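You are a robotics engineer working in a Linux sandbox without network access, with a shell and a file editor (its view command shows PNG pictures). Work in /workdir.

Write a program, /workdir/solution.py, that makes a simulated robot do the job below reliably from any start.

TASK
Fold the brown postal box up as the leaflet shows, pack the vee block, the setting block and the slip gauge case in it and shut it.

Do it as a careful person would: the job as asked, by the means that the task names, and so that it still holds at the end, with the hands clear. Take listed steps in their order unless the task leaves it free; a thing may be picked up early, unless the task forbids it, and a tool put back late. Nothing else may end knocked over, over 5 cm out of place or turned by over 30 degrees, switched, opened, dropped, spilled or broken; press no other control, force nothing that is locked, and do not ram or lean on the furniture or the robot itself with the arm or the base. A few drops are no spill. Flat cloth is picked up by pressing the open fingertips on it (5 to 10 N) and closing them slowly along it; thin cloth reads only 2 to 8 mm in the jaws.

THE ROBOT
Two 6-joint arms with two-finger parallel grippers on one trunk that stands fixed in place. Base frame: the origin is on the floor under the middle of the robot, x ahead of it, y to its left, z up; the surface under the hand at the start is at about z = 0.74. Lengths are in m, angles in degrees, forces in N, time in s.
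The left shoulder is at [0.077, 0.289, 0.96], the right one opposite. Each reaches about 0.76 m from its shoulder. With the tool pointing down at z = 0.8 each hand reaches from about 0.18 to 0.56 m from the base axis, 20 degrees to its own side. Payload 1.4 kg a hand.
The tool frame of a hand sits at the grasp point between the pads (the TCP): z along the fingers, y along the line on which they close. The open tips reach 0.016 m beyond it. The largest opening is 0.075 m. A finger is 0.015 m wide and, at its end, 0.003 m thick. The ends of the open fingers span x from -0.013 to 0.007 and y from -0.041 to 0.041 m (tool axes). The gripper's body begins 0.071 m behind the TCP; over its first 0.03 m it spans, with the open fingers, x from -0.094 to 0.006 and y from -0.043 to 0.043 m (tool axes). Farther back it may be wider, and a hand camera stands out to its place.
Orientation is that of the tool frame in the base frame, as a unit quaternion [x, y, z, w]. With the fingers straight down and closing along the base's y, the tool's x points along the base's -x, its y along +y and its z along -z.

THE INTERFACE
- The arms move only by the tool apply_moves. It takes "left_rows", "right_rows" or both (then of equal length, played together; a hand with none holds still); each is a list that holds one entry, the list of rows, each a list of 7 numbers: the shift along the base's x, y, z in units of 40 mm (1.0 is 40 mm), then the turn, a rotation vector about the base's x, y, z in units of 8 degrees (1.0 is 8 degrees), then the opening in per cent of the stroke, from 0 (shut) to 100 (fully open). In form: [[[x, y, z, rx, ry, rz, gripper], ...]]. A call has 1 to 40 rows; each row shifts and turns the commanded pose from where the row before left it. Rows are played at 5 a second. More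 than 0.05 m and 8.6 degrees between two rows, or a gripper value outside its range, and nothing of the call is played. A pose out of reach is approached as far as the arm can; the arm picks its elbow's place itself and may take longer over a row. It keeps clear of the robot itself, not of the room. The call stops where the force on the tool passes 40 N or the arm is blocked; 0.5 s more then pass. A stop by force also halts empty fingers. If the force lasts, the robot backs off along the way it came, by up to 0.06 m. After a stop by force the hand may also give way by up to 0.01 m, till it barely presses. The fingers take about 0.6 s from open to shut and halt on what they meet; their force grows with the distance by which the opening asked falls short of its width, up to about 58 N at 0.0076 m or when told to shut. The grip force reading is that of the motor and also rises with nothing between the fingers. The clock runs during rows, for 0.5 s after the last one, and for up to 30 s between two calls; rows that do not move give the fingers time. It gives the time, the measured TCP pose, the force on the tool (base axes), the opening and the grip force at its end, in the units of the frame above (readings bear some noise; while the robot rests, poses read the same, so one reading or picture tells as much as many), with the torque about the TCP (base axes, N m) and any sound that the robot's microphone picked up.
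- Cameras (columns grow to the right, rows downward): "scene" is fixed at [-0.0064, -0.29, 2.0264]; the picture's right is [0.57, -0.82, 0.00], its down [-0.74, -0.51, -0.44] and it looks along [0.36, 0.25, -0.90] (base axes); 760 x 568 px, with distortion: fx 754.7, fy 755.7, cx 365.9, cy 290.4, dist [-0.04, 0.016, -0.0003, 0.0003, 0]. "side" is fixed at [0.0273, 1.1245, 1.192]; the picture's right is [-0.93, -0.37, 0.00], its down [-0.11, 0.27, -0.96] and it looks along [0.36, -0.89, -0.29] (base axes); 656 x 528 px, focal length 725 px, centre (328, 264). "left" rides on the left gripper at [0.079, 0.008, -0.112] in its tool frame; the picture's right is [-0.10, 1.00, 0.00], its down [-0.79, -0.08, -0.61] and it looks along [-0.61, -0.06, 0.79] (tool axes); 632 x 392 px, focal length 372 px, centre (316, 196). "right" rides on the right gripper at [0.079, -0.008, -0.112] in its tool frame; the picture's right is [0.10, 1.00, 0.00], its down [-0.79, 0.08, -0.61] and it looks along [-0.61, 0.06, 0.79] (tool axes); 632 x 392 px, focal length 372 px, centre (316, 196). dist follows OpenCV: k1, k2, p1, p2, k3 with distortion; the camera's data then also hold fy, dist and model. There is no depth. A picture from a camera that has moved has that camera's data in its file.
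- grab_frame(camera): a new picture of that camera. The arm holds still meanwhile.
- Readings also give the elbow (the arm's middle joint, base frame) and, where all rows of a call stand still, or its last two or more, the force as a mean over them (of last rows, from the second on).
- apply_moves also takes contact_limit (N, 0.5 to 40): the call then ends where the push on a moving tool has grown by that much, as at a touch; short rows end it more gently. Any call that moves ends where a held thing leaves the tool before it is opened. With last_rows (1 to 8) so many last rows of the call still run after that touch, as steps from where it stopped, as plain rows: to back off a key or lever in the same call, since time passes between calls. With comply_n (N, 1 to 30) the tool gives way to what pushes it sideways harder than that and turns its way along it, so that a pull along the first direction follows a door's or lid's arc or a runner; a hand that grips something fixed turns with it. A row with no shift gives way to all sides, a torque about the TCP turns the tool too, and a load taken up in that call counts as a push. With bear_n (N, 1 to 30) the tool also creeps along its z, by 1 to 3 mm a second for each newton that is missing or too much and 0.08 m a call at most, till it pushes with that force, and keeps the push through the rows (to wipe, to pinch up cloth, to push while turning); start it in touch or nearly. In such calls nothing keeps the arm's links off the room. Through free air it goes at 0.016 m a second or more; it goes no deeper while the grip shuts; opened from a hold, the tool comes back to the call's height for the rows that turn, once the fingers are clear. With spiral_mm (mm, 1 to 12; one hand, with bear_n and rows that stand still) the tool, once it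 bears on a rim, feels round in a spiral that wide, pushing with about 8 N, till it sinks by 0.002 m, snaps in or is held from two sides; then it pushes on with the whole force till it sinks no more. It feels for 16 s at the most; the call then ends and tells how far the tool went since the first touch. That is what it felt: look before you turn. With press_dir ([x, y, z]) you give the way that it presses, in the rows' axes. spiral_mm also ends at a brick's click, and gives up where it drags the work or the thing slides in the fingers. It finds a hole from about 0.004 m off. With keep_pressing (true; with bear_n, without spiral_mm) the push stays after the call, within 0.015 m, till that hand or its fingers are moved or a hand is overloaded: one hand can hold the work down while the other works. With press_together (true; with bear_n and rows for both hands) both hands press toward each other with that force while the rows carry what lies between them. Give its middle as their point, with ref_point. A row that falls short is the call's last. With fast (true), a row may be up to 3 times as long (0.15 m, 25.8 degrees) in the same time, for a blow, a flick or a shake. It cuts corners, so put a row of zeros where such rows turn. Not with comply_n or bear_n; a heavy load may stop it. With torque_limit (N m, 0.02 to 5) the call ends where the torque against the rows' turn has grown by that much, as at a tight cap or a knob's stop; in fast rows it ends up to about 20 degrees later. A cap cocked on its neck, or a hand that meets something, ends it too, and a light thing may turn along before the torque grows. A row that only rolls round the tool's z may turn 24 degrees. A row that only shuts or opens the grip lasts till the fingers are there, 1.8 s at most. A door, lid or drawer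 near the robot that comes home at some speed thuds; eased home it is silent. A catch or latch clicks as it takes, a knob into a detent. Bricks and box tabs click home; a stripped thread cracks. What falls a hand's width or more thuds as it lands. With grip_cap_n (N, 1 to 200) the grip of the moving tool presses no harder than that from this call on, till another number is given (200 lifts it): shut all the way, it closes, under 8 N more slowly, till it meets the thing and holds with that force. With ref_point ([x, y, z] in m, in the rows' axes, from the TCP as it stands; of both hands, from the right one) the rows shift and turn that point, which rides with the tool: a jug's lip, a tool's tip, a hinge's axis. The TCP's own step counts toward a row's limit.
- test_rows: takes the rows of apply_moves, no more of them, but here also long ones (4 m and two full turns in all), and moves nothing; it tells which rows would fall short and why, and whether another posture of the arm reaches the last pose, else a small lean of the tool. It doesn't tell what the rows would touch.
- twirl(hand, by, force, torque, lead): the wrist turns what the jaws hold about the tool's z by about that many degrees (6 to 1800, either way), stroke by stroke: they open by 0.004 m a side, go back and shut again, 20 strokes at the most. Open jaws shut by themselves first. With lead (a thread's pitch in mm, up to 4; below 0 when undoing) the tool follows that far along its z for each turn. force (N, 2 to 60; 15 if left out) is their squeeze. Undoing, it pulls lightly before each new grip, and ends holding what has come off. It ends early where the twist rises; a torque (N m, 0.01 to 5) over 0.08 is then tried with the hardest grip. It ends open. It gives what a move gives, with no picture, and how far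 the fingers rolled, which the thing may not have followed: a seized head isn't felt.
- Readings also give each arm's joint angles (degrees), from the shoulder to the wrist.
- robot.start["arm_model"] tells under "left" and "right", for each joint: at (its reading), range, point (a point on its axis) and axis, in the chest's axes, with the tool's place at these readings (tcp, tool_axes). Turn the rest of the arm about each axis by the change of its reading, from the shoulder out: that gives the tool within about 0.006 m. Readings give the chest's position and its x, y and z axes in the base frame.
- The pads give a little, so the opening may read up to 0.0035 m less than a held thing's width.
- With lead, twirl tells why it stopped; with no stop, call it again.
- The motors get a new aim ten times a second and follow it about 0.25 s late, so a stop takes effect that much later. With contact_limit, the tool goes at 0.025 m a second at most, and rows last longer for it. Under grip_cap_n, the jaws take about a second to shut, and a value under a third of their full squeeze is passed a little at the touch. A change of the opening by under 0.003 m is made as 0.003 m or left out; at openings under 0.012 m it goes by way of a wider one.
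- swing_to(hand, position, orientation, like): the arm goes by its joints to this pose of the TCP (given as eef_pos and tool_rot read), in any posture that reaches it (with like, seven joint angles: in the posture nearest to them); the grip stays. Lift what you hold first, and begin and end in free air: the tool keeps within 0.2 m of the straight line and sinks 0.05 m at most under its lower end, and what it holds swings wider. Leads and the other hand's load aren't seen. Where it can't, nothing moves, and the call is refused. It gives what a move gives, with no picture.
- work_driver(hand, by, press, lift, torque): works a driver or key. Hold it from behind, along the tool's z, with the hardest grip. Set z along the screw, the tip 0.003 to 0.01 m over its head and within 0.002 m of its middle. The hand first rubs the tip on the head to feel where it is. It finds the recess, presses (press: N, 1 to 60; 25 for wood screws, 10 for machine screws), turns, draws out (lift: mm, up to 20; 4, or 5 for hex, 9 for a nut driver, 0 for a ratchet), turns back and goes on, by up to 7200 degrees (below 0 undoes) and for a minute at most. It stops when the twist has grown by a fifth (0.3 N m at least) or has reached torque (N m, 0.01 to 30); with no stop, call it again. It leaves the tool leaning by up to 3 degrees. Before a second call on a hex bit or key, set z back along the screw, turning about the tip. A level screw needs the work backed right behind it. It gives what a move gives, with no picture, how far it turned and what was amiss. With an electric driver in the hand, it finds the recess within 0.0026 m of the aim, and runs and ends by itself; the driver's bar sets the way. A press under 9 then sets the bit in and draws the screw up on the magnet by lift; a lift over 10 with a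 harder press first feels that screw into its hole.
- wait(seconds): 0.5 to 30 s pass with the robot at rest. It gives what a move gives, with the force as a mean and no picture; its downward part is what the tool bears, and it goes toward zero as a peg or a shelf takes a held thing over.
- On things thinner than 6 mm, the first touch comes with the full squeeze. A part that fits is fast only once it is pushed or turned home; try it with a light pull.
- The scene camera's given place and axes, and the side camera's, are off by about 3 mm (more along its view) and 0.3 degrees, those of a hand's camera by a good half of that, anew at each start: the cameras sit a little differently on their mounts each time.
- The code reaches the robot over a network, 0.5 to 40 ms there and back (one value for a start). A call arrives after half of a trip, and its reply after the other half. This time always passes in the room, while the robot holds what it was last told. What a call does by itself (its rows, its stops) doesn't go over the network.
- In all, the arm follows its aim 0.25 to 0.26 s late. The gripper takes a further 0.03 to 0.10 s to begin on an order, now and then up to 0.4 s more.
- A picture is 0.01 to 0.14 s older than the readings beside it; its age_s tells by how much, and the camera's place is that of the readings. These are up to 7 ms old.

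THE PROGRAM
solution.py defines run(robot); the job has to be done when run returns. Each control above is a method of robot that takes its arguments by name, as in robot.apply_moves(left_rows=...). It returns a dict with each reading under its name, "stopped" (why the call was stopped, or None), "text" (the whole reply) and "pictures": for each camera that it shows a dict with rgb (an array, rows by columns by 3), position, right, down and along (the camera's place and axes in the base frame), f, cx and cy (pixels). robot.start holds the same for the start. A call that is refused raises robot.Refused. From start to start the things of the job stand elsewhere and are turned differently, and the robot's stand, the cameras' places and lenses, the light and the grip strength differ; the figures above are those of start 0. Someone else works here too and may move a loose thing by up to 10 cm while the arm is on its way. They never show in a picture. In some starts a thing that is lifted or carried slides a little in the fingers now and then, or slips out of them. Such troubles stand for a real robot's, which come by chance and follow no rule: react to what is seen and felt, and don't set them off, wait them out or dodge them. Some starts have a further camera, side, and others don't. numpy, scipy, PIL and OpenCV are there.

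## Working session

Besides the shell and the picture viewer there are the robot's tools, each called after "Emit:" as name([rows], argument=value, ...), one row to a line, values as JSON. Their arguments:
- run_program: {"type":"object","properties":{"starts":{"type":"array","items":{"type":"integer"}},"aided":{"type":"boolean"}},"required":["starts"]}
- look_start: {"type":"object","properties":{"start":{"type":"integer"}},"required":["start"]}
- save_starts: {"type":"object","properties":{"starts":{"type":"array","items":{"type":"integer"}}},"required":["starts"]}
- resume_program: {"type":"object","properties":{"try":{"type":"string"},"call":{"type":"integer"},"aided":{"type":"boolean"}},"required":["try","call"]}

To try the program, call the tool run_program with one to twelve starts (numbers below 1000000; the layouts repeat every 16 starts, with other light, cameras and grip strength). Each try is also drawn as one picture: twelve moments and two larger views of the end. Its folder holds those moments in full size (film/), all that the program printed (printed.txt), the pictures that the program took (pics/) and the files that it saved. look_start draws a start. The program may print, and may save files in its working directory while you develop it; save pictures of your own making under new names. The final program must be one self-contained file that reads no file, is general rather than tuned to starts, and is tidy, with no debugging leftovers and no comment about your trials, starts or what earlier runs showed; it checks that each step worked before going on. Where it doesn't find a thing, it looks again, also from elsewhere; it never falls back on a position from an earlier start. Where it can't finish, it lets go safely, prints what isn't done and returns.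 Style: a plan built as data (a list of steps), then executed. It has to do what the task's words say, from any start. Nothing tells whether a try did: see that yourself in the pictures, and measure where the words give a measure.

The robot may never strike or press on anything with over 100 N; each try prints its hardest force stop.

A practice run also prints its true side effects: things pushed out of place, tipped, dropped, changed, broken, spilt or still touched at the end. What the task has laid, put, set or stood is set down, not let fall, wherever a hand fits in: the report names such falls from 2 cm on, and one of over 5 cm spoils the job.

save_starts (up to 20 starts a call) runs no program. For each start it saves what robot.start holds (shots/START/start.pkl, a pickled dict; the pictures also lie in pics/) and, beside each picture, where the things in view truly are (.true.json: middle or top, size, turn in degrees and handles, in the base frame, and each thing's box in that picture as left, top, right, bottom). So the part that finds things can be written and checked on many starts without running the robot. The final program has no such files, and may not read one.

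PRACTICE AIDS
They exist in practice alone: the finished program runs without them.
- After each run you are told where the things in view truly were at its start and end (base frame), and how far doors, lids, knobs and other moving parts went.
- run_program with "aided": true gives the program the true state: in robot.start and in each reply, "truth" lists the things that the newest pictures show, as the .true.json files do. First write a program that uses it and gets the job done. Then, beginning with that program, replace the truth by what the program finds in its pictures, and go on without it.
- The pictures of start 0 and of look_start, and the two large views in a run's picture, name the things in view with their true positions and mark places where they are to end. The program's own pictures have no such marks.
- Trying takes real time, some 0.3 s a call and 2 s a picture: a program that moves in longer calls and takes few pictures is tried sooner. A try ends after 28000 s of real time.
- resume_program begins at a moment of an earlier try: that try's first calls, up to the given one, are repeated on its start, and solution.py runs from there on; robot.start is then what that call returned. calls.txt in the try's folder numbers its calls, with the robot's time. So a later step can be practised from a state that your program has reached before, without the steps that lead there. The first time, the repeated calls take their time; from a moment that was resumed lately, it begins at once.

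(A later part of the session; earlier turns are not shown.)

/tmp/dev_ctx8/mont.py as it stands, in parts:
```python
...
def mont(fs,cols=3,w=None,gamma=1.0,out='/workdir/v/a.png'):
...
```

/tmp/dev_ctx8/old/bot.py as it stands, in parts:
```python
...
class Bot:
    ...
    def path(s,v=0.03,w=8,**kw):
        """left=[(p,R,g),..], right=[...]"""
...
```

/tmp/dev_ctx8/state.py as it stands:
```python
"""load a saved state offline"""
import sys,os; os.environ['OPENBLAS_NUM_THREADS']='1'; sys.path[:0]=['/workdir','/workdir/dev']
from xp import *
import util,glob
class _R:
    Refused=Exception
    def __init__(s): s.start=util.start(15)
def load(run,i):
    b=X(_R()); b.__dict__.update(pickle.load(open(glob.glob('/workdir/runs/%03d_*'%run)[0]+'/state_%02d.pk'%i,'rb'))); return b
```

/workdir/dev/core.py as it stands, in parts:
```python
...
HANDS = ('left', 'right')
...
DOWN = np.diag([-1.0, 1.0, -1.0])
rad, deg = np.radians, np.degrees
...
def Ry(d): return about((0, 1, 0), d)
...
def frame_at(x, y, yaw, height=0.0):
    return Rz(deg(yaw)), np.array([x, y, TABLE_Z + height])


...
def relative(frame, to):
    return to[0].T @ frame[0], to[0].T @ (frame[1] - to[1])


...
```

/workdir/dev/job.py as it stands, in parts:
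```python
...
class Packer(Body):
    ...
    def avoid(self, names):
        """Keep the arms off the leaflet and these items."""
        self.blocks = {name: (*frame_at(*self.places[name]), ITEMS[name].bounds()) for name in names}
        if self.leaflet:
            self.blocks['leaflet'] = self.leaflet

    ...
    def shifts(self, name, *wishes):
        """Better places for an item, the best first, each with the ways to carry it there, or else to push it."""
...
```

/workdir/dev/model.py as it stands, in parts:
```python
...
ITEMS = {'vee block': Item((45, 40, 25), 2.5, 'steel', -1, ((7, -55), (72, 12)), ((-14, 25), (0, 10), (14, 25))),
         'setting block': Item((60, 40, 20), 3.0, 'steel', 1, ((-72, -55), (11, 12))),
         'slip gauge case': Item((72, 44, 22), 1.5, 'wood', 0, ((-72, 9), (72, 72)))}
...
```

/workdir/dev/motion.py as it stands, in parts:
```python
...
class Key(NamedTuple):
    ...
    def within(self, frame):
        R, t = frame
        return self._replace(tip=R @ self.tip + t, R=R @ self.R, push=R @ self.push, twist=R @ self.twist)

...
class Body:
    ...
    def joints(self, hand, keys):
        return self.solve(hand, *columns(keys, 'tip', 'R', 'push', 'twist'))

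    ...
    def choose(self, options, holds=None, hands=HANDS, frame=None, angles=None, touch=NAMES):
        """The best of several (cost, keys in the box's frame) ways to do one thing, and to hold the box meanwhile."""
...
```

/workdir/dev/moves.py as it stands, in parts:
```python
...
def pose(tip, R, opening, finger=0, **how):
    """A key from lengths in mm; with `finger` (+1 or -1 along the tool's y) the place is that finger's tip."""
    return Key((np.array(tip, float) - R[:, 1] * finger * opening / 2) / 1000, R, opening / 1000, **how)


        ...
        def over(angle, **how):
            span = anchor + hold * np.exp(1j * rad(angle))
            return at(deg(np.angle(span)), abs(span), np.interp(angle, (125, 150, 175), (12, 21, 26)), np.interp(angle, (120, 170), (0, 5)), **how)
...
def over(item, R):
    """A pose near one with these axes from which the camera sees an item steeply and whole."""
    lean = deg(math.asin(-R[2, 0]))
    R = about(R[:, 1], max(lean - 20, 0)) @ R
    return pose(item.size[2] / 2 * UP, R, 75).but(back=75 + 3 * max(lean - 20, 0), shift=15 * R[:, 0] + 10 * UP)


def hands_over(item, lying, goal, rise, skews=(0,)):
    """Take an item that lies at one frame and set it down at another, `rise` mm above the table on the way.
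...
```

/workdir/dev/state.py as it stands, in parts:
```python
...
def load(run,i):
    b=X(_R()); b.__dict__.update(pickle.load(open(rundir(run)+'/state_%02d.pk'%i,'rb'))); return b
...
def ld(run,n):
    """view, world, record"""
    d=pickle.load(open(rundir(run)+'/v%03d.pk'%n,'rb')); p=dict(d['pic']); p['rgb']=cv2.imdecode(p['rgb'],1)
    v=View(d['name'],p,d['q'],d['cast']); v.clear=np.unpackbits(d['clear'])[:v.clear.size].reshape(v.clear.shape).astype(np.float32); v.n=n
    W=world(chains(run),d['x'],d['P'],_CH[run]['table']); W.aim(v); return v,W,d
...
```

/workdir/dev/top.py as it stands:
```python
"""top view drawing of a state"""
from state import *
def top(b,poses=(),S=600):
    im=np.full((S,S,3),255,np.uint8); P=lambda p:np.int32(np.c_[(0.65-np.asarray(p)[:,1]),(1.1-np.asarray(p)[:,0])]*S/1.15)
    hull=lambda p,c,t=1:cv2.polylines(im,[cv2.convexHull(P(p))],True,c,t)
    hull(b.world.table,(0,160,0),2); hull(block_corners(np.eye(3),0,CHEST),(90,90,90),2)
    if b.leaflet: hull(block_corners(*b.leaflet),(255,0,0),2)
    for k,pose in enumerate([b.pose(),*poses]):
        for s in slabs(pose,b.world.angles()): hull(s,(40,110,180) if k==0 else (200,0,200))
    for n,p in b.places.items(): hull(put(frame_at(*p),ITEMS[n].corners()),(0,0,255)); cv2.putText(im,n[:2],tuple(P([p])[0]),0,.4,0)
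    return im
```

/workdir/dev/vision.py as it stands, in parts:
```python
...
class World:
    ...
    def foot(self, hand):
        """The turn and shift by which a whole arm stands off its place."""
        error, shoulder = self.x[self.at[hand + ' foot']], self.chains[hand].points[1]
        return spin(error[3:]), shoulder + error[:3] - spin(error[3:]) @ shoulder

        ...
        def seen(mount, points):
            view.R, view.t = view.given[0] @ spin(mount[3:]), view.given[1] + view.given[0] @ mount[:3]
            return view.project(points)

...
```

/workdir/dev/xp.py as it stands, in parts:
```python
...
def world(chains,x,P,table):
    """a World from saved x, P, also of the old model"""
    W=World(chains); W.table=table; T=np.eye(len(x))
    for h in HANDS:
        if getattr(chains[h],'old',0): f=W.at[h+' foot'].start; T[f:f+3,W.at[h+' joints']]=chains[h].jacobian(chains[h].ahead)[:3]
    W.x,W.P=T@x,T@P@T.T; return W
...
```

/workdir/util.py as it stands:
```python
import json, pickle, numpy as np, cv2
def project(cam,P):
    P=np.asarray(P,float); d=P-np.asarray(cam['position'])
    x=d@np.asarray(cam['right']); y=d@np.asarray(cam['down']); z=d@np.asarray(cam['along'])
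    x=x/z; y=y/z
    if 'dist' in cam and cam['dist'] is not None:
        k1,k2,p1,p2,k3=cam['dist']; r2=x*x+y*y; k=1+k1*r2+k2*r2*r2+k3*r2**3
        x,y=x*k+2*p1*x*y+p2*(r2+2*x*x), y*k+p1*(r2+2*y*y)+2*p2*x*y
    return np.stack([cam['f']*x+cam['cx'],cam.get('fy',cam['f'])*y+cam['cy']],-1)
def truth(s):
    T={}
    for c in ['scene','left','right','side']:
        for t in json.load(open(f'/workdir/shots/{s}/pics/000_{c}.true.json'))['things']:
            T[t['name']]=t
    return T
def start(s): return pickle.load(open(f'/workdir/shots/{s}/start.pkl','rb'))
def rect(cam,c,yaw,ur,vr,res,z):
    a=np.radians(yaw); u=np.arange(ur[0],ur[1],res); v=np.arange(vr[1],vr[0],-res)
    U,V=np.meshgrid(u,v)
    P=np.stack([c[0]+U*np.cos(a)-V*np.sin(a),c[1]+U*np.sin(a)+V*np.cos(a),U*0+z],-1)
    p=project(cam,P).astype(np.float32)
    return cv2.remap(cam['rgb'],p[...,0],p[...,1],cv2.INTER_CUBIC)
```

View /workdir/v/a.png

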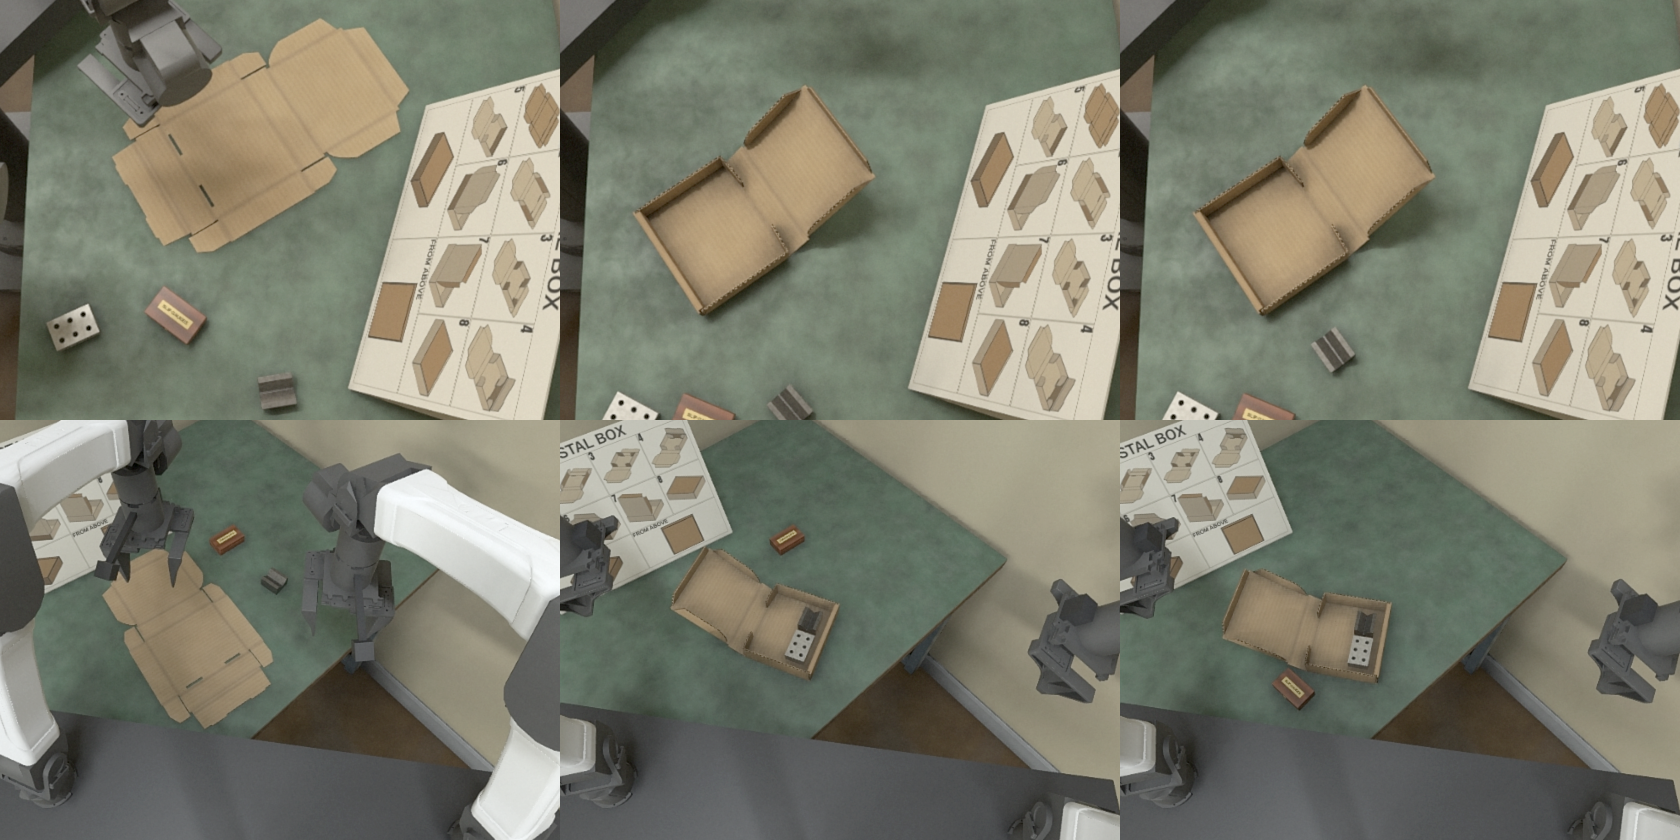

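```bash
cd /workdir && sed -n 1,187p dev/core.py | grep -n "def \|^class \|^[A-Z_]* *=" | head -70; grep -n "class Item" -A42 dev/model.py; cat > /tmp/t1.py <<'E'
import sys,time; sys.path.insert(0,'dev')
from state import *
b=load((143,26),25)
b.world.x[:3]=[.462,.073,rad(-14)]
print({k:(v[:3]*[1000,1000,57.3]).round() for k,v in b.places.items()}); print((b.world.table*1000).round())
name='vee block'
for p in [(613,-15,-30),(628,13,-12),(620,-27,-13),(629,-2,179),(614,1,164),(640,-9,-31),(635,-1,134),(682,-53,150),(699,-30,-7)]:
    b.places[name]=np.r_[p[0]/1000,p[1]/1000,rad(p[2]),0]; b.avoid(set(ITEMS)-{name})
    L=relative(frame_at(*b.places[name]),b.world.box())
    o=[(c,k[:4]) for c,k in hands_over(ITEMS[name],L,(L[0],L[1]+[.01,0,0]),8,(0,-18,18))]
    t=time.time()
    print(p,[(h,round(c.room),c.why) for h in HANDS for c in [b.choose(o,touch=(),hands=[h])]],[(h,round(c.room),c.why) for h in HANDS for c in [b.choose([(c,k[1:]) for c,k in o],touch=(),hands=[h])]],round(time.time()-t,2))
E
python3 /tmp/t1.py
```

```text
16:HANDS = ('left', 'right')
17:CAMERAS = ('scene', *HANDS)
18:TABLE_Z = 0.74
19:CARD = 0.003
20:TIP = 0.016
21:STROKE = 0.075
22:UP = np.array([0.0, 0.0, 1.0])
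23:DOWN = np.diag([-1.0, 1.0, -1.0])
27:def spin(vector):
33:def unspin(R):
37:def about(axis, degrees):
41:def Rx(d): return about((1, 0, 0), d)
42:def Ry(d): return about((0, 1, 0), d)
43:def Rz(d): return about((0, 0, 1), d)
46:def unit(v):
51:def bearing(way):
55:def wrap(a):
59:def orthonormal(R):
64:def cross_matrix(a):
68:def other(hand):
72:def frame_at(x, y, yaw, height=0.0):
76:def put(frame, points):
80:def relative(frame, to):
84:def ramp(values, zero, one):
88:def climb(score, x, steps, halvings=3):
102:class Trouble(Exception):
106:class Chain:
109:    def __init__(self, model, chest):
139:    def skew(self, q, zeros):
146:    def jacobian(self, q):
151:    def forward(self, q):
165:    def inverse(self, p, R):
39:class Item(NamedTuple):
40-    """A thing to pack: its size (mm), weight (N), colour, how light it is, its share of the box and its groove (mm)."""
41-    size: tuple
42-    weight: float
43-    colour: str
44-    shade: int
45-    cell: tuple
46-    groove: tuple = ()
47-
48-    def bounds(self):
49-        return np.array(self.size) * [[-0.0005, -0.0005, 0], [0.0005, 0.0005, 0.001]]
50-
51-    def corners(self):
52-        return np.array(list(product(*self.bounds().T)))
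53-
54-    def slot(self):
55-        return np.r_[np.mean(self.cell, 0) / 1000, CARD]
56-
57-    def faces(self):
58-        """The corners of its upper faces."""
59-        x, y, z = np.array(self.size) / [2, 2, 1]
60-        ridge = [(-y, z), *self.groove, (y, z)]
61-        return np.array([[(end, *point) for point in pair for end in (-x, x)] for pair in zip(ridge, ridge[1:])]) / 1000
62-
63-    def period(self):
64-        """The turn after which it looks much the same."""
65-        return np.pi if self.size[0] > 1.2 * self.size[1] else np.pi / 2
66-
67-
68-ITEMS = {'vee block': Item((45, 40, 25), 2.5, 'steel', -1, ((7, -55), (72, 12)), ((-14, 25), (0, 10), (14, 25))),
69-         'setting block': Item((60, 40, 20), 3.0, 'steel', 1, ((-72, -55), (11, 12))),
70-         'slip gauge case': Item((72, 44, 22), 1.5, 'wood', 0, ((-72, 9), (72, 72)))}
71-LEAFLET = np.array([[-0.21, 0, -0.02], [0.21, 0.3, 0]])
72-LEAFLET_LEAN = 60
73-
74-
75-def on_blank(points):
76-    points = np.array(points, float) / 1000
77-    return np.concatenate([points, np.full(points.shape[:-1] + (1,), CARD / 2)], -1)
78-
79-
80-HINGES = {name: (on_blank(PANELS[name][1]).mean(0), unit(np.diff(on_blank(PANELS[name][1]), axis=0)[0]))
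81-          for name in CREASES}
{'slip gauge case': array([ 615., -113.,   20.]), 'setting block': array([ 541., -171.,   13.]), 'vee block': array([723.,  26.,  49.])}
[[1096.  216.]
 [1092.  292.]
 [ 632.  796.]
 [ 452.  796.]
 [ 280.  744.]
 [ 112.  504.]
 [  92.  420.]
 [  92.  388.]
 [ 136.  144.]
 [ 512. -256.]
 [ 736. -256.]
 [ 852. -208.]]
(613, -15, -30) [('left', -6, 'joints'), ('right', -3, 'joints')] [('left', 21, 'box'), ('right', 20, 'box')] 0.09
(628, 13, -12) [('left', -6, 'joints'), ('right', -9, 'joints')] [('left', 20, 'box'), ('right', 8, 'joints')] 0.07
(620, -27, -13) [('left', -8, 'joints'), ('right', -4, 'joints')] [('left', 21, 'box'), ('right', 14, 'box')] 0.08
(629, -2, 179) [('left', -8, 'joints'), ('right', -7, 'joints')] [('left', 21, 'box'), ('right', 15, 'box')] 0.07
(614, 1, 164) [('left', -5, 'joints'), ('right', -7, 'joints')] [('left', 16, 'box'), ('right', 19, 'box')] 0.09
(640, -9, -31) [('left', -10, 'joints'), ('right', -8, 'joints')] [('left', 8, 'box'), ('right', 22, 'table')] 0.07
(635, -1, 134) [('left', -8, 'joints'), ('right', -8, 'joints')] [('left', 17, 'box'), ('right', 22, 'table')] 0.07
(682, -53, 150) [('left', -21, 'joints'), ('right', -11, 'joints')] [('left', -8, 'joints'), ('right', 0, 'joints')] 0.05
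(699, -30, -7) [('left', -19, 'joints'), ('right', -14, 'joints')] [('left', -9, 'joints'), ('right', -4, 'joints')] 0.05
```

```bash
cd /workdir && sed -n 100,187p dev/core.py; cat > /tmp/t1.py <<'E'
import sys,time; sys.path.insert(0,'dev')
from state import *
b=load((143,26),25)
ch=b.arms['right'].chain; print(deg(ch.limits).T, ch.foot)
for r in (.54,.58,.62,.66):
  for lean in (15,25,35,45):
    R=Ry(-lean)@DOWN; F=frame_at(ch.foot[0]+r,ch.foot[1],0)
    ks=[over(ITEMS['vee block'],R).within(F),pose((0,0,8),R,0).within(F),pose((0,0,56),R,0).within(F)]
    q,m=b.joints('right',ks); print(r,lean,m,deg(q[0]),deg(q[1]))
E
python3 /tmp/t1.py
```

```text
class Trouble(Exception):
    """A step did not work."""


class Chain:
    """Kinematics of one arm."""

    def __init__(self, model, chest):
        self.used = [i for i, r in enumerate(model['range']) if r[1] > r[0]]
        self.q0 = rad(np.array(model['at'])[self.used])
        self.limits = rad(np.array(model['range'])[self.used])
        self.points = np.array(model['point'])[self.used] + chest
        self.axes = unit(np.array(model['axis'])[self.used])
        self.p0 = np.array(model['tcp']) + chest
        self.R0 = orthonormal(np.array(model['tool_axes']).T)
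        self.K = np.array([cross_matrix(a) for a in self.axes])
        self.KK = self.K @ self.K
        a, b = self.axes[4], self.axes[5]
        s = np.linalg.lstsq(np.c_[a, -b], self.points[5] - self.points[4], rcond=None)[0]
        wrist = self.points[5] + s[1] * b
        self.wrist = self.R0.T @ (wrist - self.p0)
        self.foot = self.points[0] * [1, 1, 0]
        side = unit(self.axes[1] * [1, 1, 0])
        out = np.cross(side, UP)
        flat = lambda p: complex((p - self.foot) @ out, p[2])
        self.shoulder = flat(self.points[1])
        self.links = np.diff([flat(p) for p in (*self.points[1:4], wrist)])
        self.azimuth0 = np.arctan2(out[1], out[0])
        self.bend0 = np.arcsin(self.R0[:, 2] @ side)
        along = unit(self.R0[:, 2] - side * (self.R0[:, 2] @ side))
        self.pitch0 = np.arctan2(along[2], along @ out)
        hinge = np.cross(along, side)
        self.roll0 = np.arctan2(hinge @ self.R0[:, 1], hinge @ self.R0[:, 0])
        self.signs = np.sign([self.axes[0, 2], -1, -self.axes[2] @ side, -self.axes[3] @ side,
                              self.axes[4] @ hinge, -self.axes[5] @ self.R0[:, 2]])
        self.ahead = self.inverse(self.foot + [0.32, 0, 0.8], DOWN)[0]

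    def skew(self, q, zeros):
        """How far the joints stand off these readings when their zeros are off. What that would do to the tool's place
        in front of the arm is made up for, as far as small turns of the joints can."""
        J, shift = self.jacobian(q), np.subtract(*self.forward([self.ahead, self.ahead + zeros])[0])
        mend = np.linalg.solve(J.swapaxes(-1, -2) @ J + 1e-5 * np.eye(6), (shift @ J[..., :3, :])[..., None])[..., 0]
        return zeros + mend / np.maximum(np.abs(mend).max(-1, keepdims=True) / rad(8), 1)

    def jacobian(self, q):
        """How the tool shifts and turns with each joint."""
        p, _, points, axes = self.forward(q)
        return np.concatenate([np.cross(axes, p[..., None, :] - points), axes], -1).swapaxes(-1, -2)

    def forward(self, q):
        """Tool place and axes, and each joint's point and axis, for rows of joint angles."""
        q = np.asarray(q, float)
        R = np.broadcast_to(np.eye(3), q.shape[:-1] + (3, 3))
        t = np.zeros(q.shape[:-1] + (3,))
        points, axes = [], []
        for i in range(6):
            points.append(R @ self.points[i] + t)
            axes.append(R @ self.axes[i])
            d = (q[..., i] - self.q0[i])[..., None, None]
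            R = R @ (np.eye(3) + np.sin(d) * self.K[i] + (1 - np.cos(d)) * self.KK[i])
            t = points[-1] - R @ self.points[i]
        return R @ self.p0 + t, R @ self.R0, np.stack(points, -2), np.stack(axes, -2)

    def inverse(self, p, R):
        """Elbow-up joint angles for rows of poses, and how far each lies beyond the arm's length."""
        wrist = p + R @ self.wrist
        azimuth = np.arctan2(wrist[..., 1] - self.foot[1], wrist[..., 0] - self.foot[0])
        out = np.stack([np.cos(azimuth), np.sin(azimuth), 0 * azimuth], -1)
        side = np.cross(UP, out)
        z = R[..., :, 2]
        lean = np.clip((z * side).sum(-1), -1, 1)
        along = unit(z - side * lean[..., None])
        pitch = wrap(np.arctan2(along[..., 2], (along * out).sum(-1)) - self.pitch0)
        hinge = np.cross(along, side)
        roll = np.arctan2((hinge * R[..., :, 1]).sum(-1), (hinge * R[..., :, 0]).sum(-1))
        span = (((wrist - self.foot) * out).sum(-1) + 1j * wrist[..., 2]
                - self.links[2] * np.exp(1j * pitch) - self.shoulder)
        a, b = np.abs(self.links[:2])
        d = np.clip(np.abs(span), abs(a - b) + 1e-4, a + b - 0.002)
        upper = np.angle(span) + np.arccos((a * a + d * d - b * b) / (2 * a * d))
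        fore = np.angle(span) - np.arccos((b * b + d * d - a * a) / (2 * b * d))
        upper, fore = wrap(upper - np.angle(self.links[0])), wrap(fore - np.angle(self.links[1]))
        change = np.stack([azimuth - self.azimuth0, upper, fore - upper, pitch - fore,
                           np.arcsin(lean) - self.bend0, roll - self.roll0], -1)
        middle = self.limits.mean(1)
        return middle + wrap(self.q0 + self.signs * change - middle), np.abs(span) - (a + b - 0.002)
[[-148.  -88.    2.  -88.    2. -118.]
 [ 173.  118.  175.   88.  178.  118.]] [ 0.1 -0.3  0. ]
0.54 15 [34.2 15.7  9.1] [ 0.5 47.9 65.3 41.7 92.   2.2] [ 0.5 65.1 52.2 37.5 92.   2.2]
0.54 25 [54.6 57.2 54.2] [ 0.6 37.8 80.7 31.4 92.1  2.3] [ 0.6 52.2 79.2 13.5 92.1  2.3]
0.54 35 [50.6 58.  60. ] [ 0.6 33.6 80.8 35.4 92.1  2.3] [ 0.7 45.1 97.  -7.2 92.3  2.4]
0.54 45 [46.1 44.5 45.5] [ 0.6 29.9 80.  39.9 92.1  2.3] [  0.8  41.9 110.5 -27.5  92.4   2.4]
0.58 15 [-0.9 -4.8 -6.1] [ 0.4 65.9 32.2 56.8 91.9  2.1] [ 0.4 75.5 32.2 47.1 91.9  2.1]
0.58 25 [25.8 21.  15.1] [ 0.5 49.9 59.9 40.1 92.   2.2] [ 0.5 64.  56.4 24.5 92.   2.2]
0.58 35 [26.9 58.9 56.6] [ 0.5 45.9 60.6 43.4 92.   2.2] [ 0.6 53.4 80.9  0.6 92.2  2.3]
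0.58 45 [26.1 58.1 59.1] [ 0.5 42.5 60.1 47.3 92.   2.2] [  0.7  48.6  96.9 -20.6  92.4   2.4]
0.62 15 [ -8.7 -12.8 -13.9] [ 0.4 66.9 32.2 55.7 91.9  2.1] [ 0.4 75.9 32.2 46.8 91.9  2.1]
0.62 25 [-2.6 -3.8 -4.9] [ 0.4 65.3 32.2 52.4 92.   2.1] [ 0.4 76.4 32.2 36.3 92.   2.1]
0.62 35 [-2.2 24.4 20. ] [ 0.4 61.9 32.2 55.7 92.   2.1] [ 0.5 64.6 58.9 11.4 92.1  2.2]
0.62 45 [-2.2 58.7 57.6] [ 0.3 58.6 32.2 59.1 92.   2.1] [  0.6  56.6  80.7 -12.4  92.3   2.3]
0.66 15 [-16.5 -20.8 -21.8] [ 0.4 67.8 32.2 54.8 91.9  2.1] [ 0.4 76.2 32.2 46.5 91.9  2.1]
0.66 25 [-10.3 -11.8 -12.8] [ 0.4 66.3 32.2 51.4 92.   2.1] [ 0.4 76.7 32.2 36.  92.   2.1]
0.66 35 [-9.8 -3.1 -3.9] [ 0.3 63.2 32.2 54.4 92.   2.1] [ 0.4 78.1 32.2 24.6 92.1  2.2]
0.66 45 [-9.7 24.  21.8] [ 0.3 60.1 32.2 57.5 91.9  2.1] [ 0.5 67.5 58.6 -1.3 92.2  2.2]
```

```bash
cd /workdir && sed -n 478,500p runs/143_start22/calls.txt | cut -c1-170; cat > /tmp/t1.py <<'E'
import sys,time; sys.path.insert(0,'dev')
from state import *
b=load((143,22),27); name='slip gauge case'; b.failures=1
b.places[name]=np.r_[.605,.167,rad(135),0]; b.avoid(set(ITEMS)-{name})
for goal,ways in b.shifts(name,[b.pose()],[b.pose()],45):
    c=b.choose(ways(),touch=()); print(goal*1000,c.hand,round(c.room),c.why)
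    if c.room>=2: break
K=[k.within(b.world.box()) for k in ways()[c.index][1]]
q,m=b.joints(c.hand,K)
for k,a,mm in zip(K,q,m): print(k.tip*1000,deg(a),round(mm))
E
python3 /tmp/t1.py
```

```text
478 1063.5 s grab_frame
479 1063.6 s grab_frame
480 1067.5 s apply_moves
481 1067.5 s grab_frame
482 1068.6 s apply_moves
483 1070.5 s apply_moves
484 1071.4 s apply_moves
485 1072.4 s apply_moves
486 1075.1 s apply_moves
487 1076.6 s apply_moves
488 1077.8 s apply_moves
489 1078.8 s apply_moves
490 1085.5 s apply_moves
491 1086.4 s apply_moves
492 1088.2 s apply_moves
493 1090.8 s apply_moves
494 1093.9 s apply_moves
495 1094.7 s swing_to
496 1094.7 s grab_frame
497 1094.7 s grab_frame
498 1094.8 s grab_frame
499 1096.2 s grab_frame
500 1111.2 s apply_moves
[336. 468.] left 1 chest
[256. 516.] left -3 joints
[240. 580.] left 2 box
[584.6 207.  840.4] [  9.6  58.5  44.6  62.3  75.1 -52.8] 8
[606.5 164.  774.5] [ 12.5  66.   46.2  49.   71.9 -48.8] 9
[606.5 164.  746.5] [ 12.5  67.6  49.5  44.1  71.9 -48.8] 13
[606.5 164.  746.5] [ 12.5  67.6  49.5  44.1  71.9 -48.8] 13
[606.5 164.  794.5] [ 12.4  65.   42.   52.9  71.6 -48.9] 6
[435.7 182.  794.5] [ 21.1  21.6 119.5  11.1  98.4  15.7] 35
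[261.4 200.3 794.5] [ 39.6   2.1 142.6  35.  116.   96.3] 12
[241.8 582.8 794.5] [-58.1  10.4 134.8   5.7  91.4  -2.1] 20
[241.8 582.8 746.5] [-58.2  20.4 138.7  -5.5  91.4  -2.2] 16
[241.8 582.8 746.5] [-58.2  20.  138.4  -6.3  91.4  -2.2] 17
[241.8 582.8 826.5] [-58.    5.9 131.7  14.5  91.5  -2. ] 23
```

```bash
cd /workdir && cat > /tmp/t2.py <<'E'
import sys,time; sys.path.insert(0,'dev')
from top import *
import glob,re
ims=[]; seen={}
for d in sorted(glob.glob('runs/1*_start*'))[::-1]:
    n=int(d.split('start')[1])%16
    if n not in seen and os.path.exists(d+'/state_01.pk'): seen[n]=d
for n in sorted(seen):
    b=load('/workdir/'+seen[n],1); im=top(b,S=400); cv2.putText(im,str(n),(5,20),0,.7,0)
    P=lambda p:tuple(np.int32([(0.65-p[1])*400/1.15,(1.1-p[0])*400/1.15]))
    for y in (-.3,.3): cv2.circle(im,P((.06,y)),int(.66*400/1.15),(200,200,200))
    ims.append(im)
print(seen)
mont(ims,4)
E
python3 /tmp/t2.py
```

```text
{10: 'runs/143_start26', 8: 'runs/143_start24', 7: 'runs/143_start23', 6: 'runs/143_start22', 3: 'runs/143_start19', 1: 'runs/143_start17', 12: 'runs/134_start28', 5: 'runs/134_start21', 4: 'runs/134_start20', 2: 'runs/134_start18', 14: 'runs/129_start14', 13: 'runs/129_start13', 0: 'runs/129_start0', 9: 'runs/110_start9', 15: 'runs/110_start15', 11: 'runs/110_start11'}
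```

View /workdir/v/a.png

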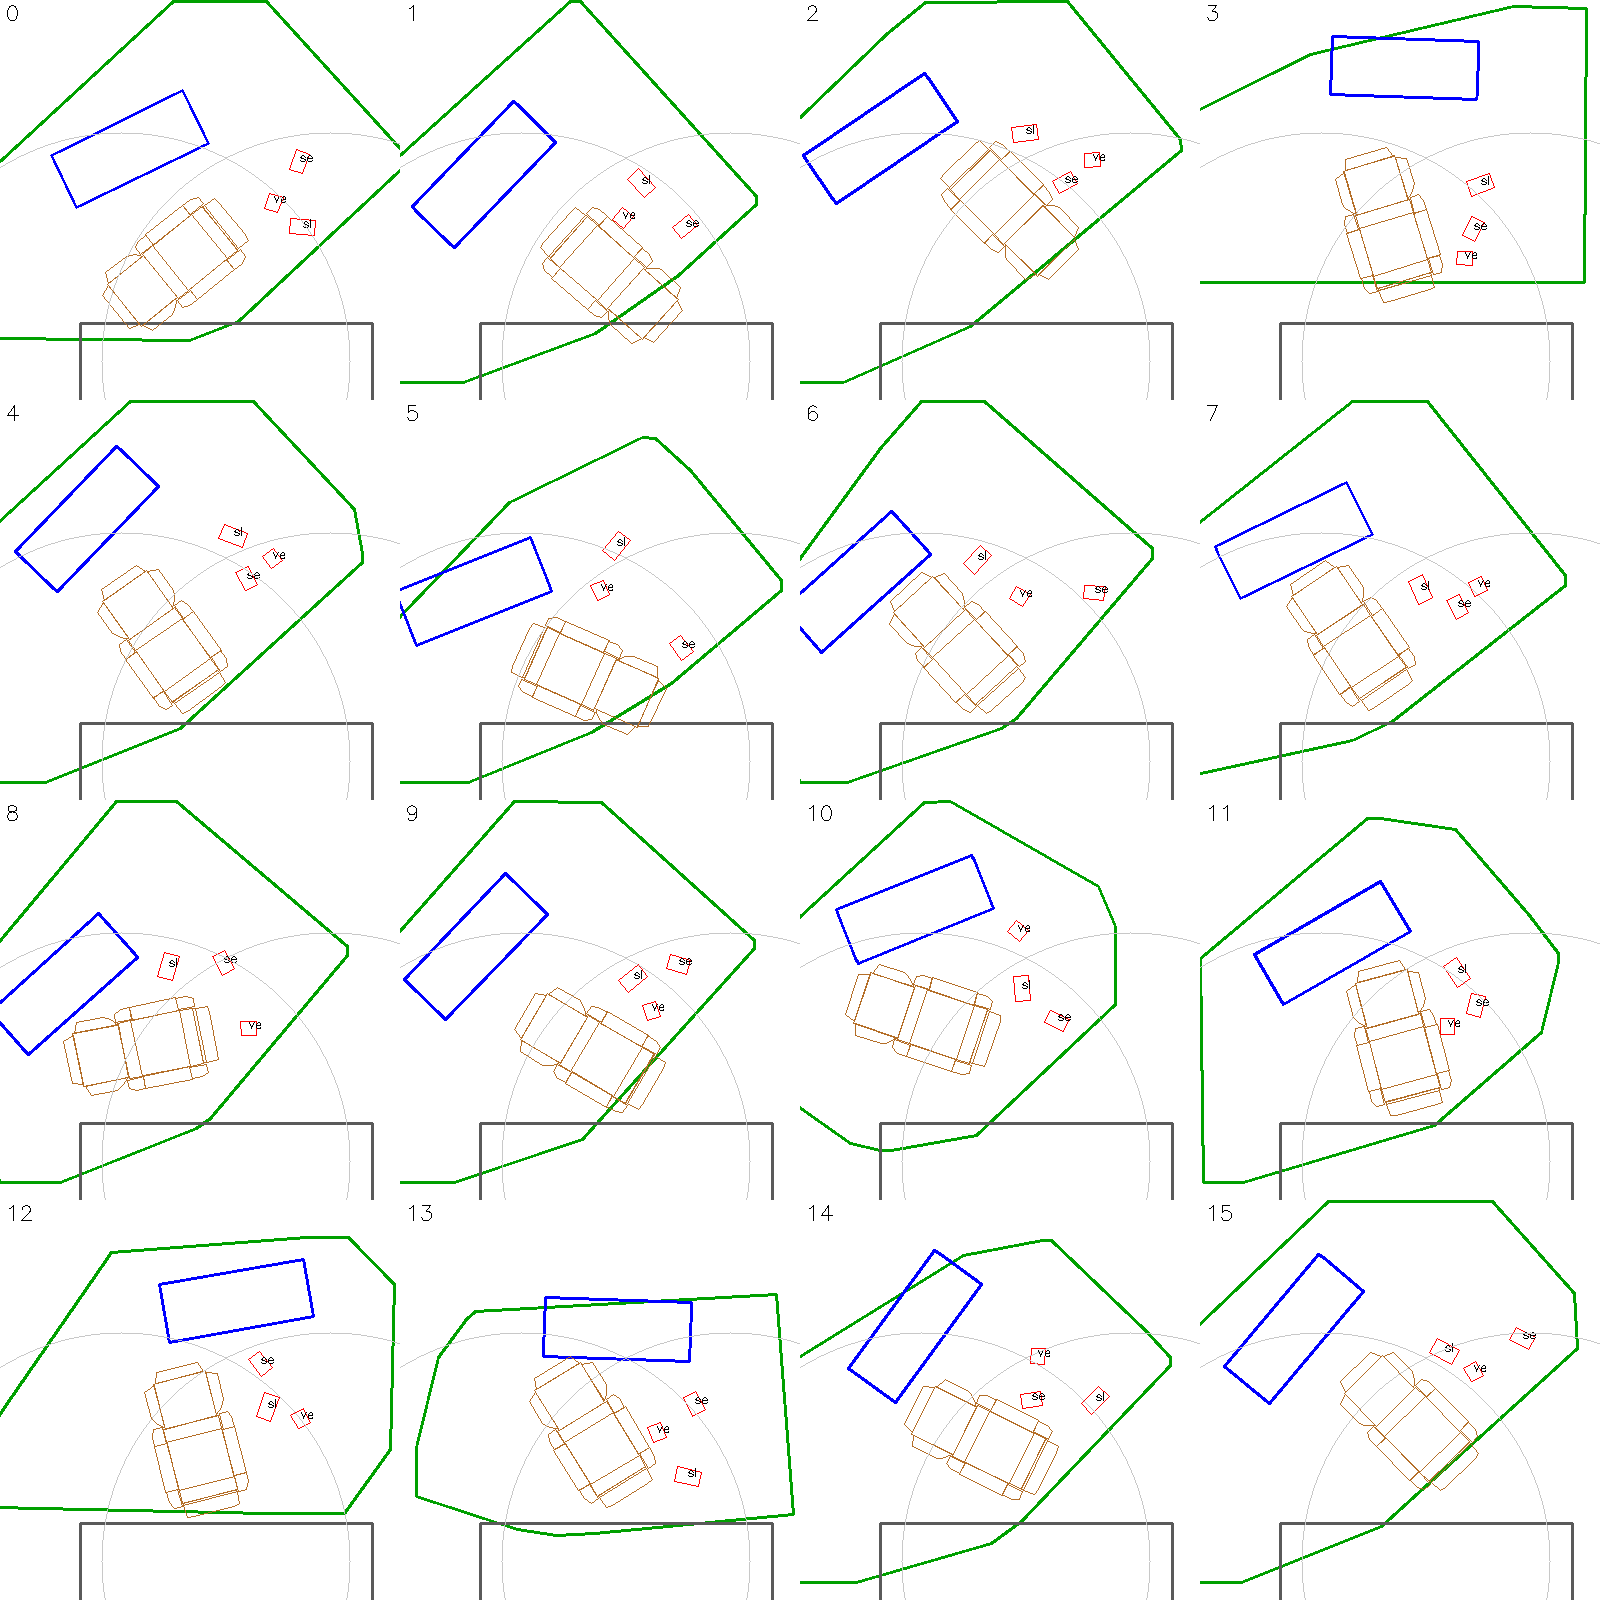

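```bash
cd /workdir && grep -l "left the tool" runs/1[0-4]*/log.txt | wc -l; grep -h "left the tool\|slid\|slipp" runs/1[0-4]*/log.txt | cut -c1-150 | sort | uniq -c | sort -rn | head -8; grep -h "leant" runs/*/log.txt | sort | uniq -c | sort -rn | head;  grep -l "leant" runs/*/log.txt; cat > /tmp/t1.py <<'E'
import sys,time; sys.path.insert(0,'dev')
from state import *
ims=[]
for n in range(219,230):
    v,W,d=ld((143,22),n); print(n,v.name,d['t'],None if d['q'] is None else deg(d['q']), np.array(d['pic']['position'])*1000)
for n in range(36):
    p=util.start(n)['pictures']; print(n,np.array(p['scene']['position'])*1000, np.array(p['side']['position'])*1000 if 'side' in p else '',end='; ')
    if n==15: break
E
python3 /tmp/t1.py; sed -n 597,620p runs/143_start22/calls.txt | tr '\n' ';'
```

```text
29
      8   TEXT stopped in row 9 (right hand): the held thing left the tool; the commanded pose is now the measured one
      7   TEXT stopped in row 5 (right hand): the held thing left the tool; the commanded pose is now the measured one
      7   TEXT stopped in row 16 (left hand): the held thing left the tool; the commanded pose is now the measured one
      5   TEXT stopped in row 27 (right hand): the held thing left the tool; the commanded pose is now the measured one
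      4   TEXT stopped in row 6 (right hand): the held thing left the tool; the commanded pose is now the measured one
      4   TEXT stopped in row 10 (right hand): the held thing left the tool; the commanded pose is now the measured one
      3   TEXT stopped in row 40 (right hand): the held thing left the tool; the commanded pose is now the measured one
      3   TEXT stopped in row 4 (right hand): the held thing left the tool; the commanded pose is now the measured one
      1   TEXT the right forearm leant on something, up to 9 N
      1   TEXT the right forearm leant on something, up to 43 N
      1   TEXT the right forearm leant on something, up to 38 N
      1   TEXT the right forearm leant on something, up to 16 N
      1   TEXT the left forearm leant on something, up to 5 N
runs/100_start6/log.txt
runs/143_start22/log.txt
219 scene 1256.2 None [  20.3    9.2 1489.9]
220 left 1256.2 [-20.   -3.9 107.2  75.   76.5 -92.7] [ 280.7  493.8 1071.3]
221 right 1256.2 [ -9.2 -14.9 117.6  69.2  65.5 -74.8] [ 248.4 -418.8 1046. ]
222 scene 1256.2 None [  20.3    9.2 1489.9]
223 left 1265.9 [ 56.6 -20.6 137.3  61.7 100.2  70.6] [  45.4  136.7 1003.1]
224 right 1272.1 [ 7.9 44.2 60.7 65.9 82.7 -7.9] [ 418.  -268.8  996.7]
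225 right 1274.3 [26.2 35.1 94.7 11.3 76.1 14.1] [ 386.2 -101.3  896. ]
226 right 1277.2 [ -7.6   9.  111.7  52.   80.9 -22.9] [ 263.9 -373.8  999.1]
227 scene 1288.9 None [  20.3    9.2 1489.9]
228 left 1288.9 [-19.9  -3.8 107.1  74.7  76.6 -92.9] [ 282.1  493.9 1072. ]
229 right 1288.9 [ -9.  -15.6 119.6  69.6  65.4 -76. ] [ 243.1 -417.4 1039.5]
0 [  -6.4 -290.  2026.4] [  27.3 1124.5 1192. ]; 1 [ 679.6  145.9 1725.7] [ -75.7  -82.7 2049.9]; 2 [ 418.5 -279.5 1751. ] [ -27.1  744.9 1143.9]; 3 [ 335.9  299.4 1738.6] [ 263.1  829.4 1213.6]; 4 [ 505.7 -267.2 1807.5] [  48.6  849.8 1052.7]; 5 [ 499.9  -14.3 1798.8] [-546.  1047.5 1914.1]; 6 [ 289.6  -28.  1847.5] [ 173.9  929.1 1222.5]; 7 [ 342.5 -328.9 1784.4] [ 102.3  887.6 1084.5]; 8 [ 301.9 -236.7 2098.4] [ 199.1  940.2 1124. ]; 9 [  51.8 -241.3 2173.2] [  80.3  834.5 1223.8]; 10 [ 446.9 -319.5 1803.9] [-114.7  835.7 1130.2]; 11 [ 401.3 -157.9 1708.5] [ 173.6  753.4 1172.2]; 12 [ 122.9 -332.5 2017.7] [  71.4  689.2 1189.9]; 13 [ 221.   709.9 1326.5] [ 683.1 1089.2 1237.7]; 14 [ 684.1   11.8 1768.5] [ 125.7  -93.7 2105.2]; 15 [ 566.3 -275.  1771.4] [ 206.3 1094.1 1328.8]; 597 1257.5 s grab_frame;598 1261.9 s grab_frame;599 1265.9 s apply_moves;600 1266.0 s grab_frame;601 1269.6 s apply_moves;602 1272.1 s apply_moves;603 1272.1 s grab_frame;604 1274.3 s apply_moves;605 1274.3 s grab_frame;606 1277.2 s apply_moves;607 1277.2 s grab_frame;608 1279.3 s apply_moves;609 1281.7 s apply_moves;610 1283.8 s apply_moves;611 1284.5 s swing_to;612 1286.9 s apply_moves;613 1288.2 s apply_moves;614 1288.9 s swing_to;615 1288.9 s grab_frame;616 1289.0 s grab_frame;617 1289.0 s grab_frame;618 1290.1 s grab_frame;619 1290.1 s grab_frame;620 1290.2 s grab_frame;
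```

```bash
cd /workdir && grep -B4 -A2 "leant" runs/100_start6/log.txt | cut -c1-200 | head -30; for f in runs/1[0-4]*/log.txt; do awk -v f=$f '/^[0-9]+ /{s=$0} /left the tool/{print s}' $f; done | sed 's/  t=.*//' | sort | uniq -c | sort -rn; cat > /tmp/t1.py <<'E'
import sys,time; sys.path.insert(0,'dev')
from state import *
ims=[]
for n in (6,22):
    p=util.start(n)['pictures']
    for c in ('scene','side'):
        if c in p: ims.append(cv2.resize(p[c]['rgb'][...,::-1],(640,480)))
mont(ims,2)
E
python3 /tmp/t1.py
```

```text
    => i53 box(1,0,-0) be-=82 peak 17
10 turn the back ear+ in  t=321.1 call=144 real=399
  Fold.do.ways left room 12 merit 106 (joints 12) #7 (364,111,-40)
    sight v56 corr (-3,-6,-0)
  TEXT the left forearm leant on something, up to 5 N
    => i57 box(-1,0,0) be+=79 peak 18
10 turn the back ear+ in  t=355.9 call=156 real=441
     52 16 roll the inner wall over
      7 20 turn the wing- in
      2 26 pack the setting block
```

View /workdir/v/a.png

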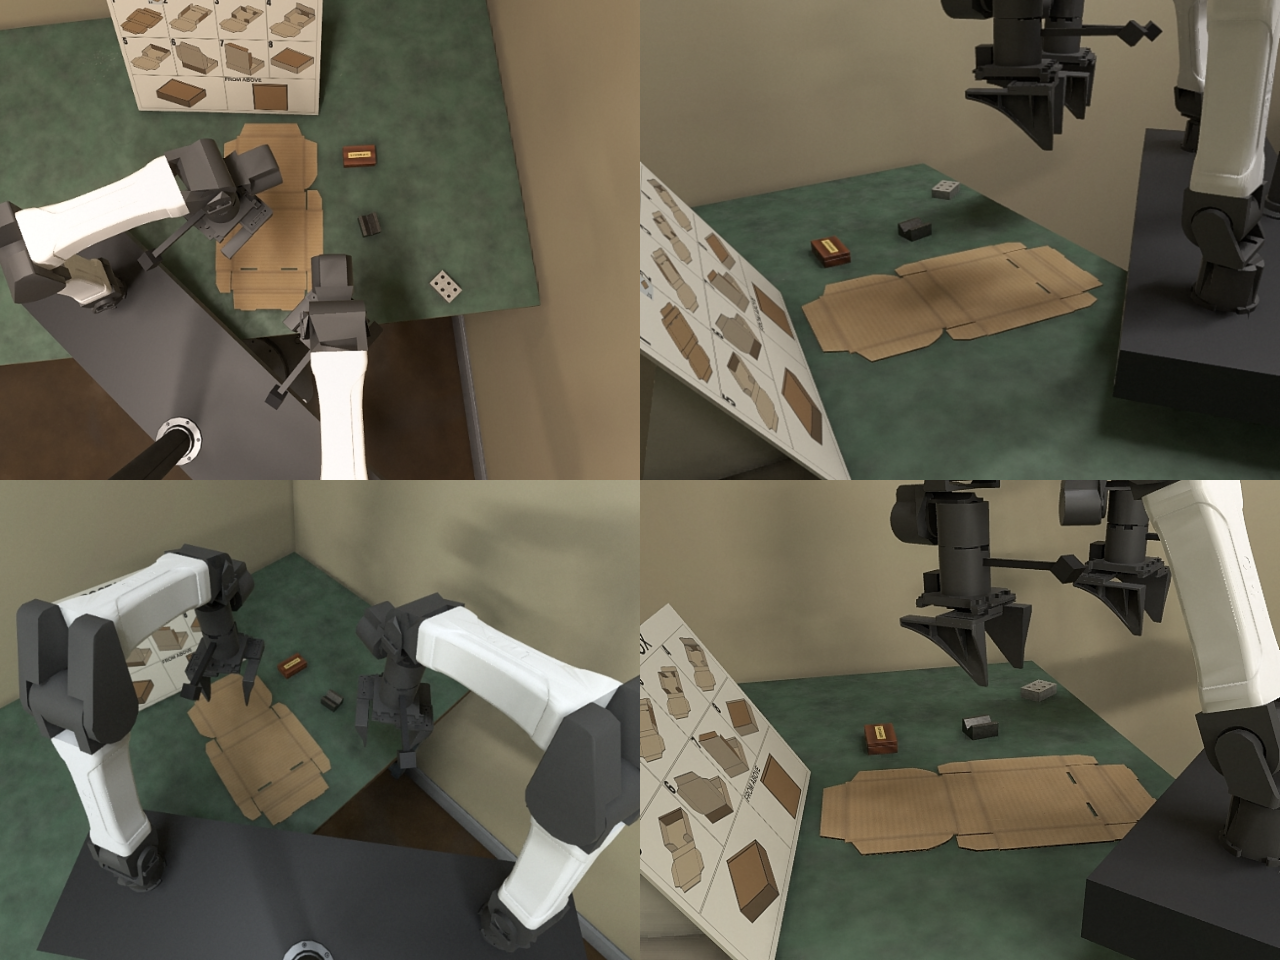

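```bash
cd /workdir && for f in runs/1[0-4]*/log.txt; do awk -v f=$f '/^[0-9]+ /{s=$0} /left the tool/{if (s ~ /pack/) print f, s, $0}' $f; done | cut -c1-220; grep -n "def inside" -A10 dev/*.py | head -30; grep -n "def find_table" -A22 dev/finding.py; grep -n "COARSE\|HAND_COUNT" dev/shape.py dev/model.py; grep -n "table" dev/vision.py
```

```text
runs/129_start12/log.txt 26 pack the setting block  t=1088.3 call=481 real=1431   TEXT stopped in row 8 (right hand): the held thing left the tool; the commanded pose is now the measured one
runs/129_start12/log.txt 26 pack the setting block  t=1088.3 call=481 real=1431 pack the setting block: stopped in row 8 (right hand): the held thing left the tool; the commanded pose is now the measured one
dev/model.py:151:def inside(hull, points):
dev/model.py-152-    """How far points lie inside a convex outline (below zero outside)."""
dev/model.py-153-    ways = unit(np.roll(hull, -1, 0) - hull)
dev/model.py-154-    d = points[..., None, :] - hull
dev/model.py-155-    return (ways[:, 0] * d[..., 1] - ways[:, 1] * d[..., 0]).min(-1)
dev/model.py-156-
dev/model.py-157-
dev/model.py-158-def first_panel(placed, eye, rays):
dev/model.py-159-    """For rays from the eye (box frame): how many ray lengths away the first panel is, and which it is."""
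dev/model.py-160-    nearest, which = np.full(len(rays), np.inf), np.full(len(rays), -1)
dev/model.py-161-    for i, name in enumerate(NAMES):
31:def find_table(views):
32-    """The outline of the table's top."""
33-    green = cv2.morphologyEx(np.uint8(from_above(views, lambda view: view.table) > 0.5), cv2.MORPH_OPEN, np.ones((7, 7)))
34-    if green.sum() < 5000:
35-        raise Trouble('the table is not in sight')
36-    hull = cv2.convexHull(GROUND[green > 0][:, :2].astype(np.float32))
37-    return cv2.approxPolyDP(hull, CELL, True)[:, 0].astype(float)
38-
39-
40-def find_blank(views, table):
41-    depth = np.max([inside(hull, PATCH) for hull in HULLS], axis=0)
42-    pattern = np.select([depth > 0.02, depth > -0.001, depth > -0.02], [0.5, 1, -1])
43-    ground = from_above(views, lambda view: view.card - view.table) * (inside(table, GROUND[..., :2]) > 0)
44-    fit, *pose = matches(ground, pattern)[0]
45-    return pose if fit > 0.4 else None
46-
47-
48-def leaflet_block(x, y, yaw):
49-    return Rz(deg(yaw)) @ Rx(LEAFLET_LEAN), np.array([x, y, TABLE_Z]), LEAFLET
50-
51-
52-def find_leaflet(views, table):
53-    """The leaflet is told by its lower edge: white behind it, the table before and beside it."""
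dev/shape.py:15:HAND_COUNT = len(RADII) - len(LINK_RADII)
dev/shape.py:17:COARSE = (RADII > 0.005) | (BALL_DEPTH < 0.002)
dev/shape.py:41:    f, h = len(FINGER_BALLS), HAND_COUNT
5:    """One picture with its lens, its colours measured against the table's green, and where it was taken from."""
22:        self.cast = self.table_colour(warm, yellow, soft[..., 1] > 35, cast)
25:        self.table = ramp(self.warm, 0.13, 0.07) * ramp(self.yellow, -0.14, -0.09)
31:    def table_colour(warm, yellow, lit, earlier):
55:        """The places on the table that are seen in line with these points."""
59:    def on_table(self, pixels, height=0.0):
102:        self.chains, self.table = chains, None
244:        free &= inside(self.table, view.beyond(points)) > 0.01
274:            top = np.uint8(inside(self.table, view.on_table(pixels)) > 0.015).reshape(pixels.shape[:2])
275:            evidence = (view.card - view.table) * view.clear * cv2.resize(top, view.card.shape[::-1])
281:    """Along each normal, where card gives way to the table (at free edges) or to card of another shade."""
285:    card, table, red = (view.sample(image, line) for image in (view.card, view.table, view.red))
291:        free[:, None], np.maximum(at(table, 4), at(table, 8)) * np.maximum(drop, -0.7 * drop), np.abs(drop))
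```

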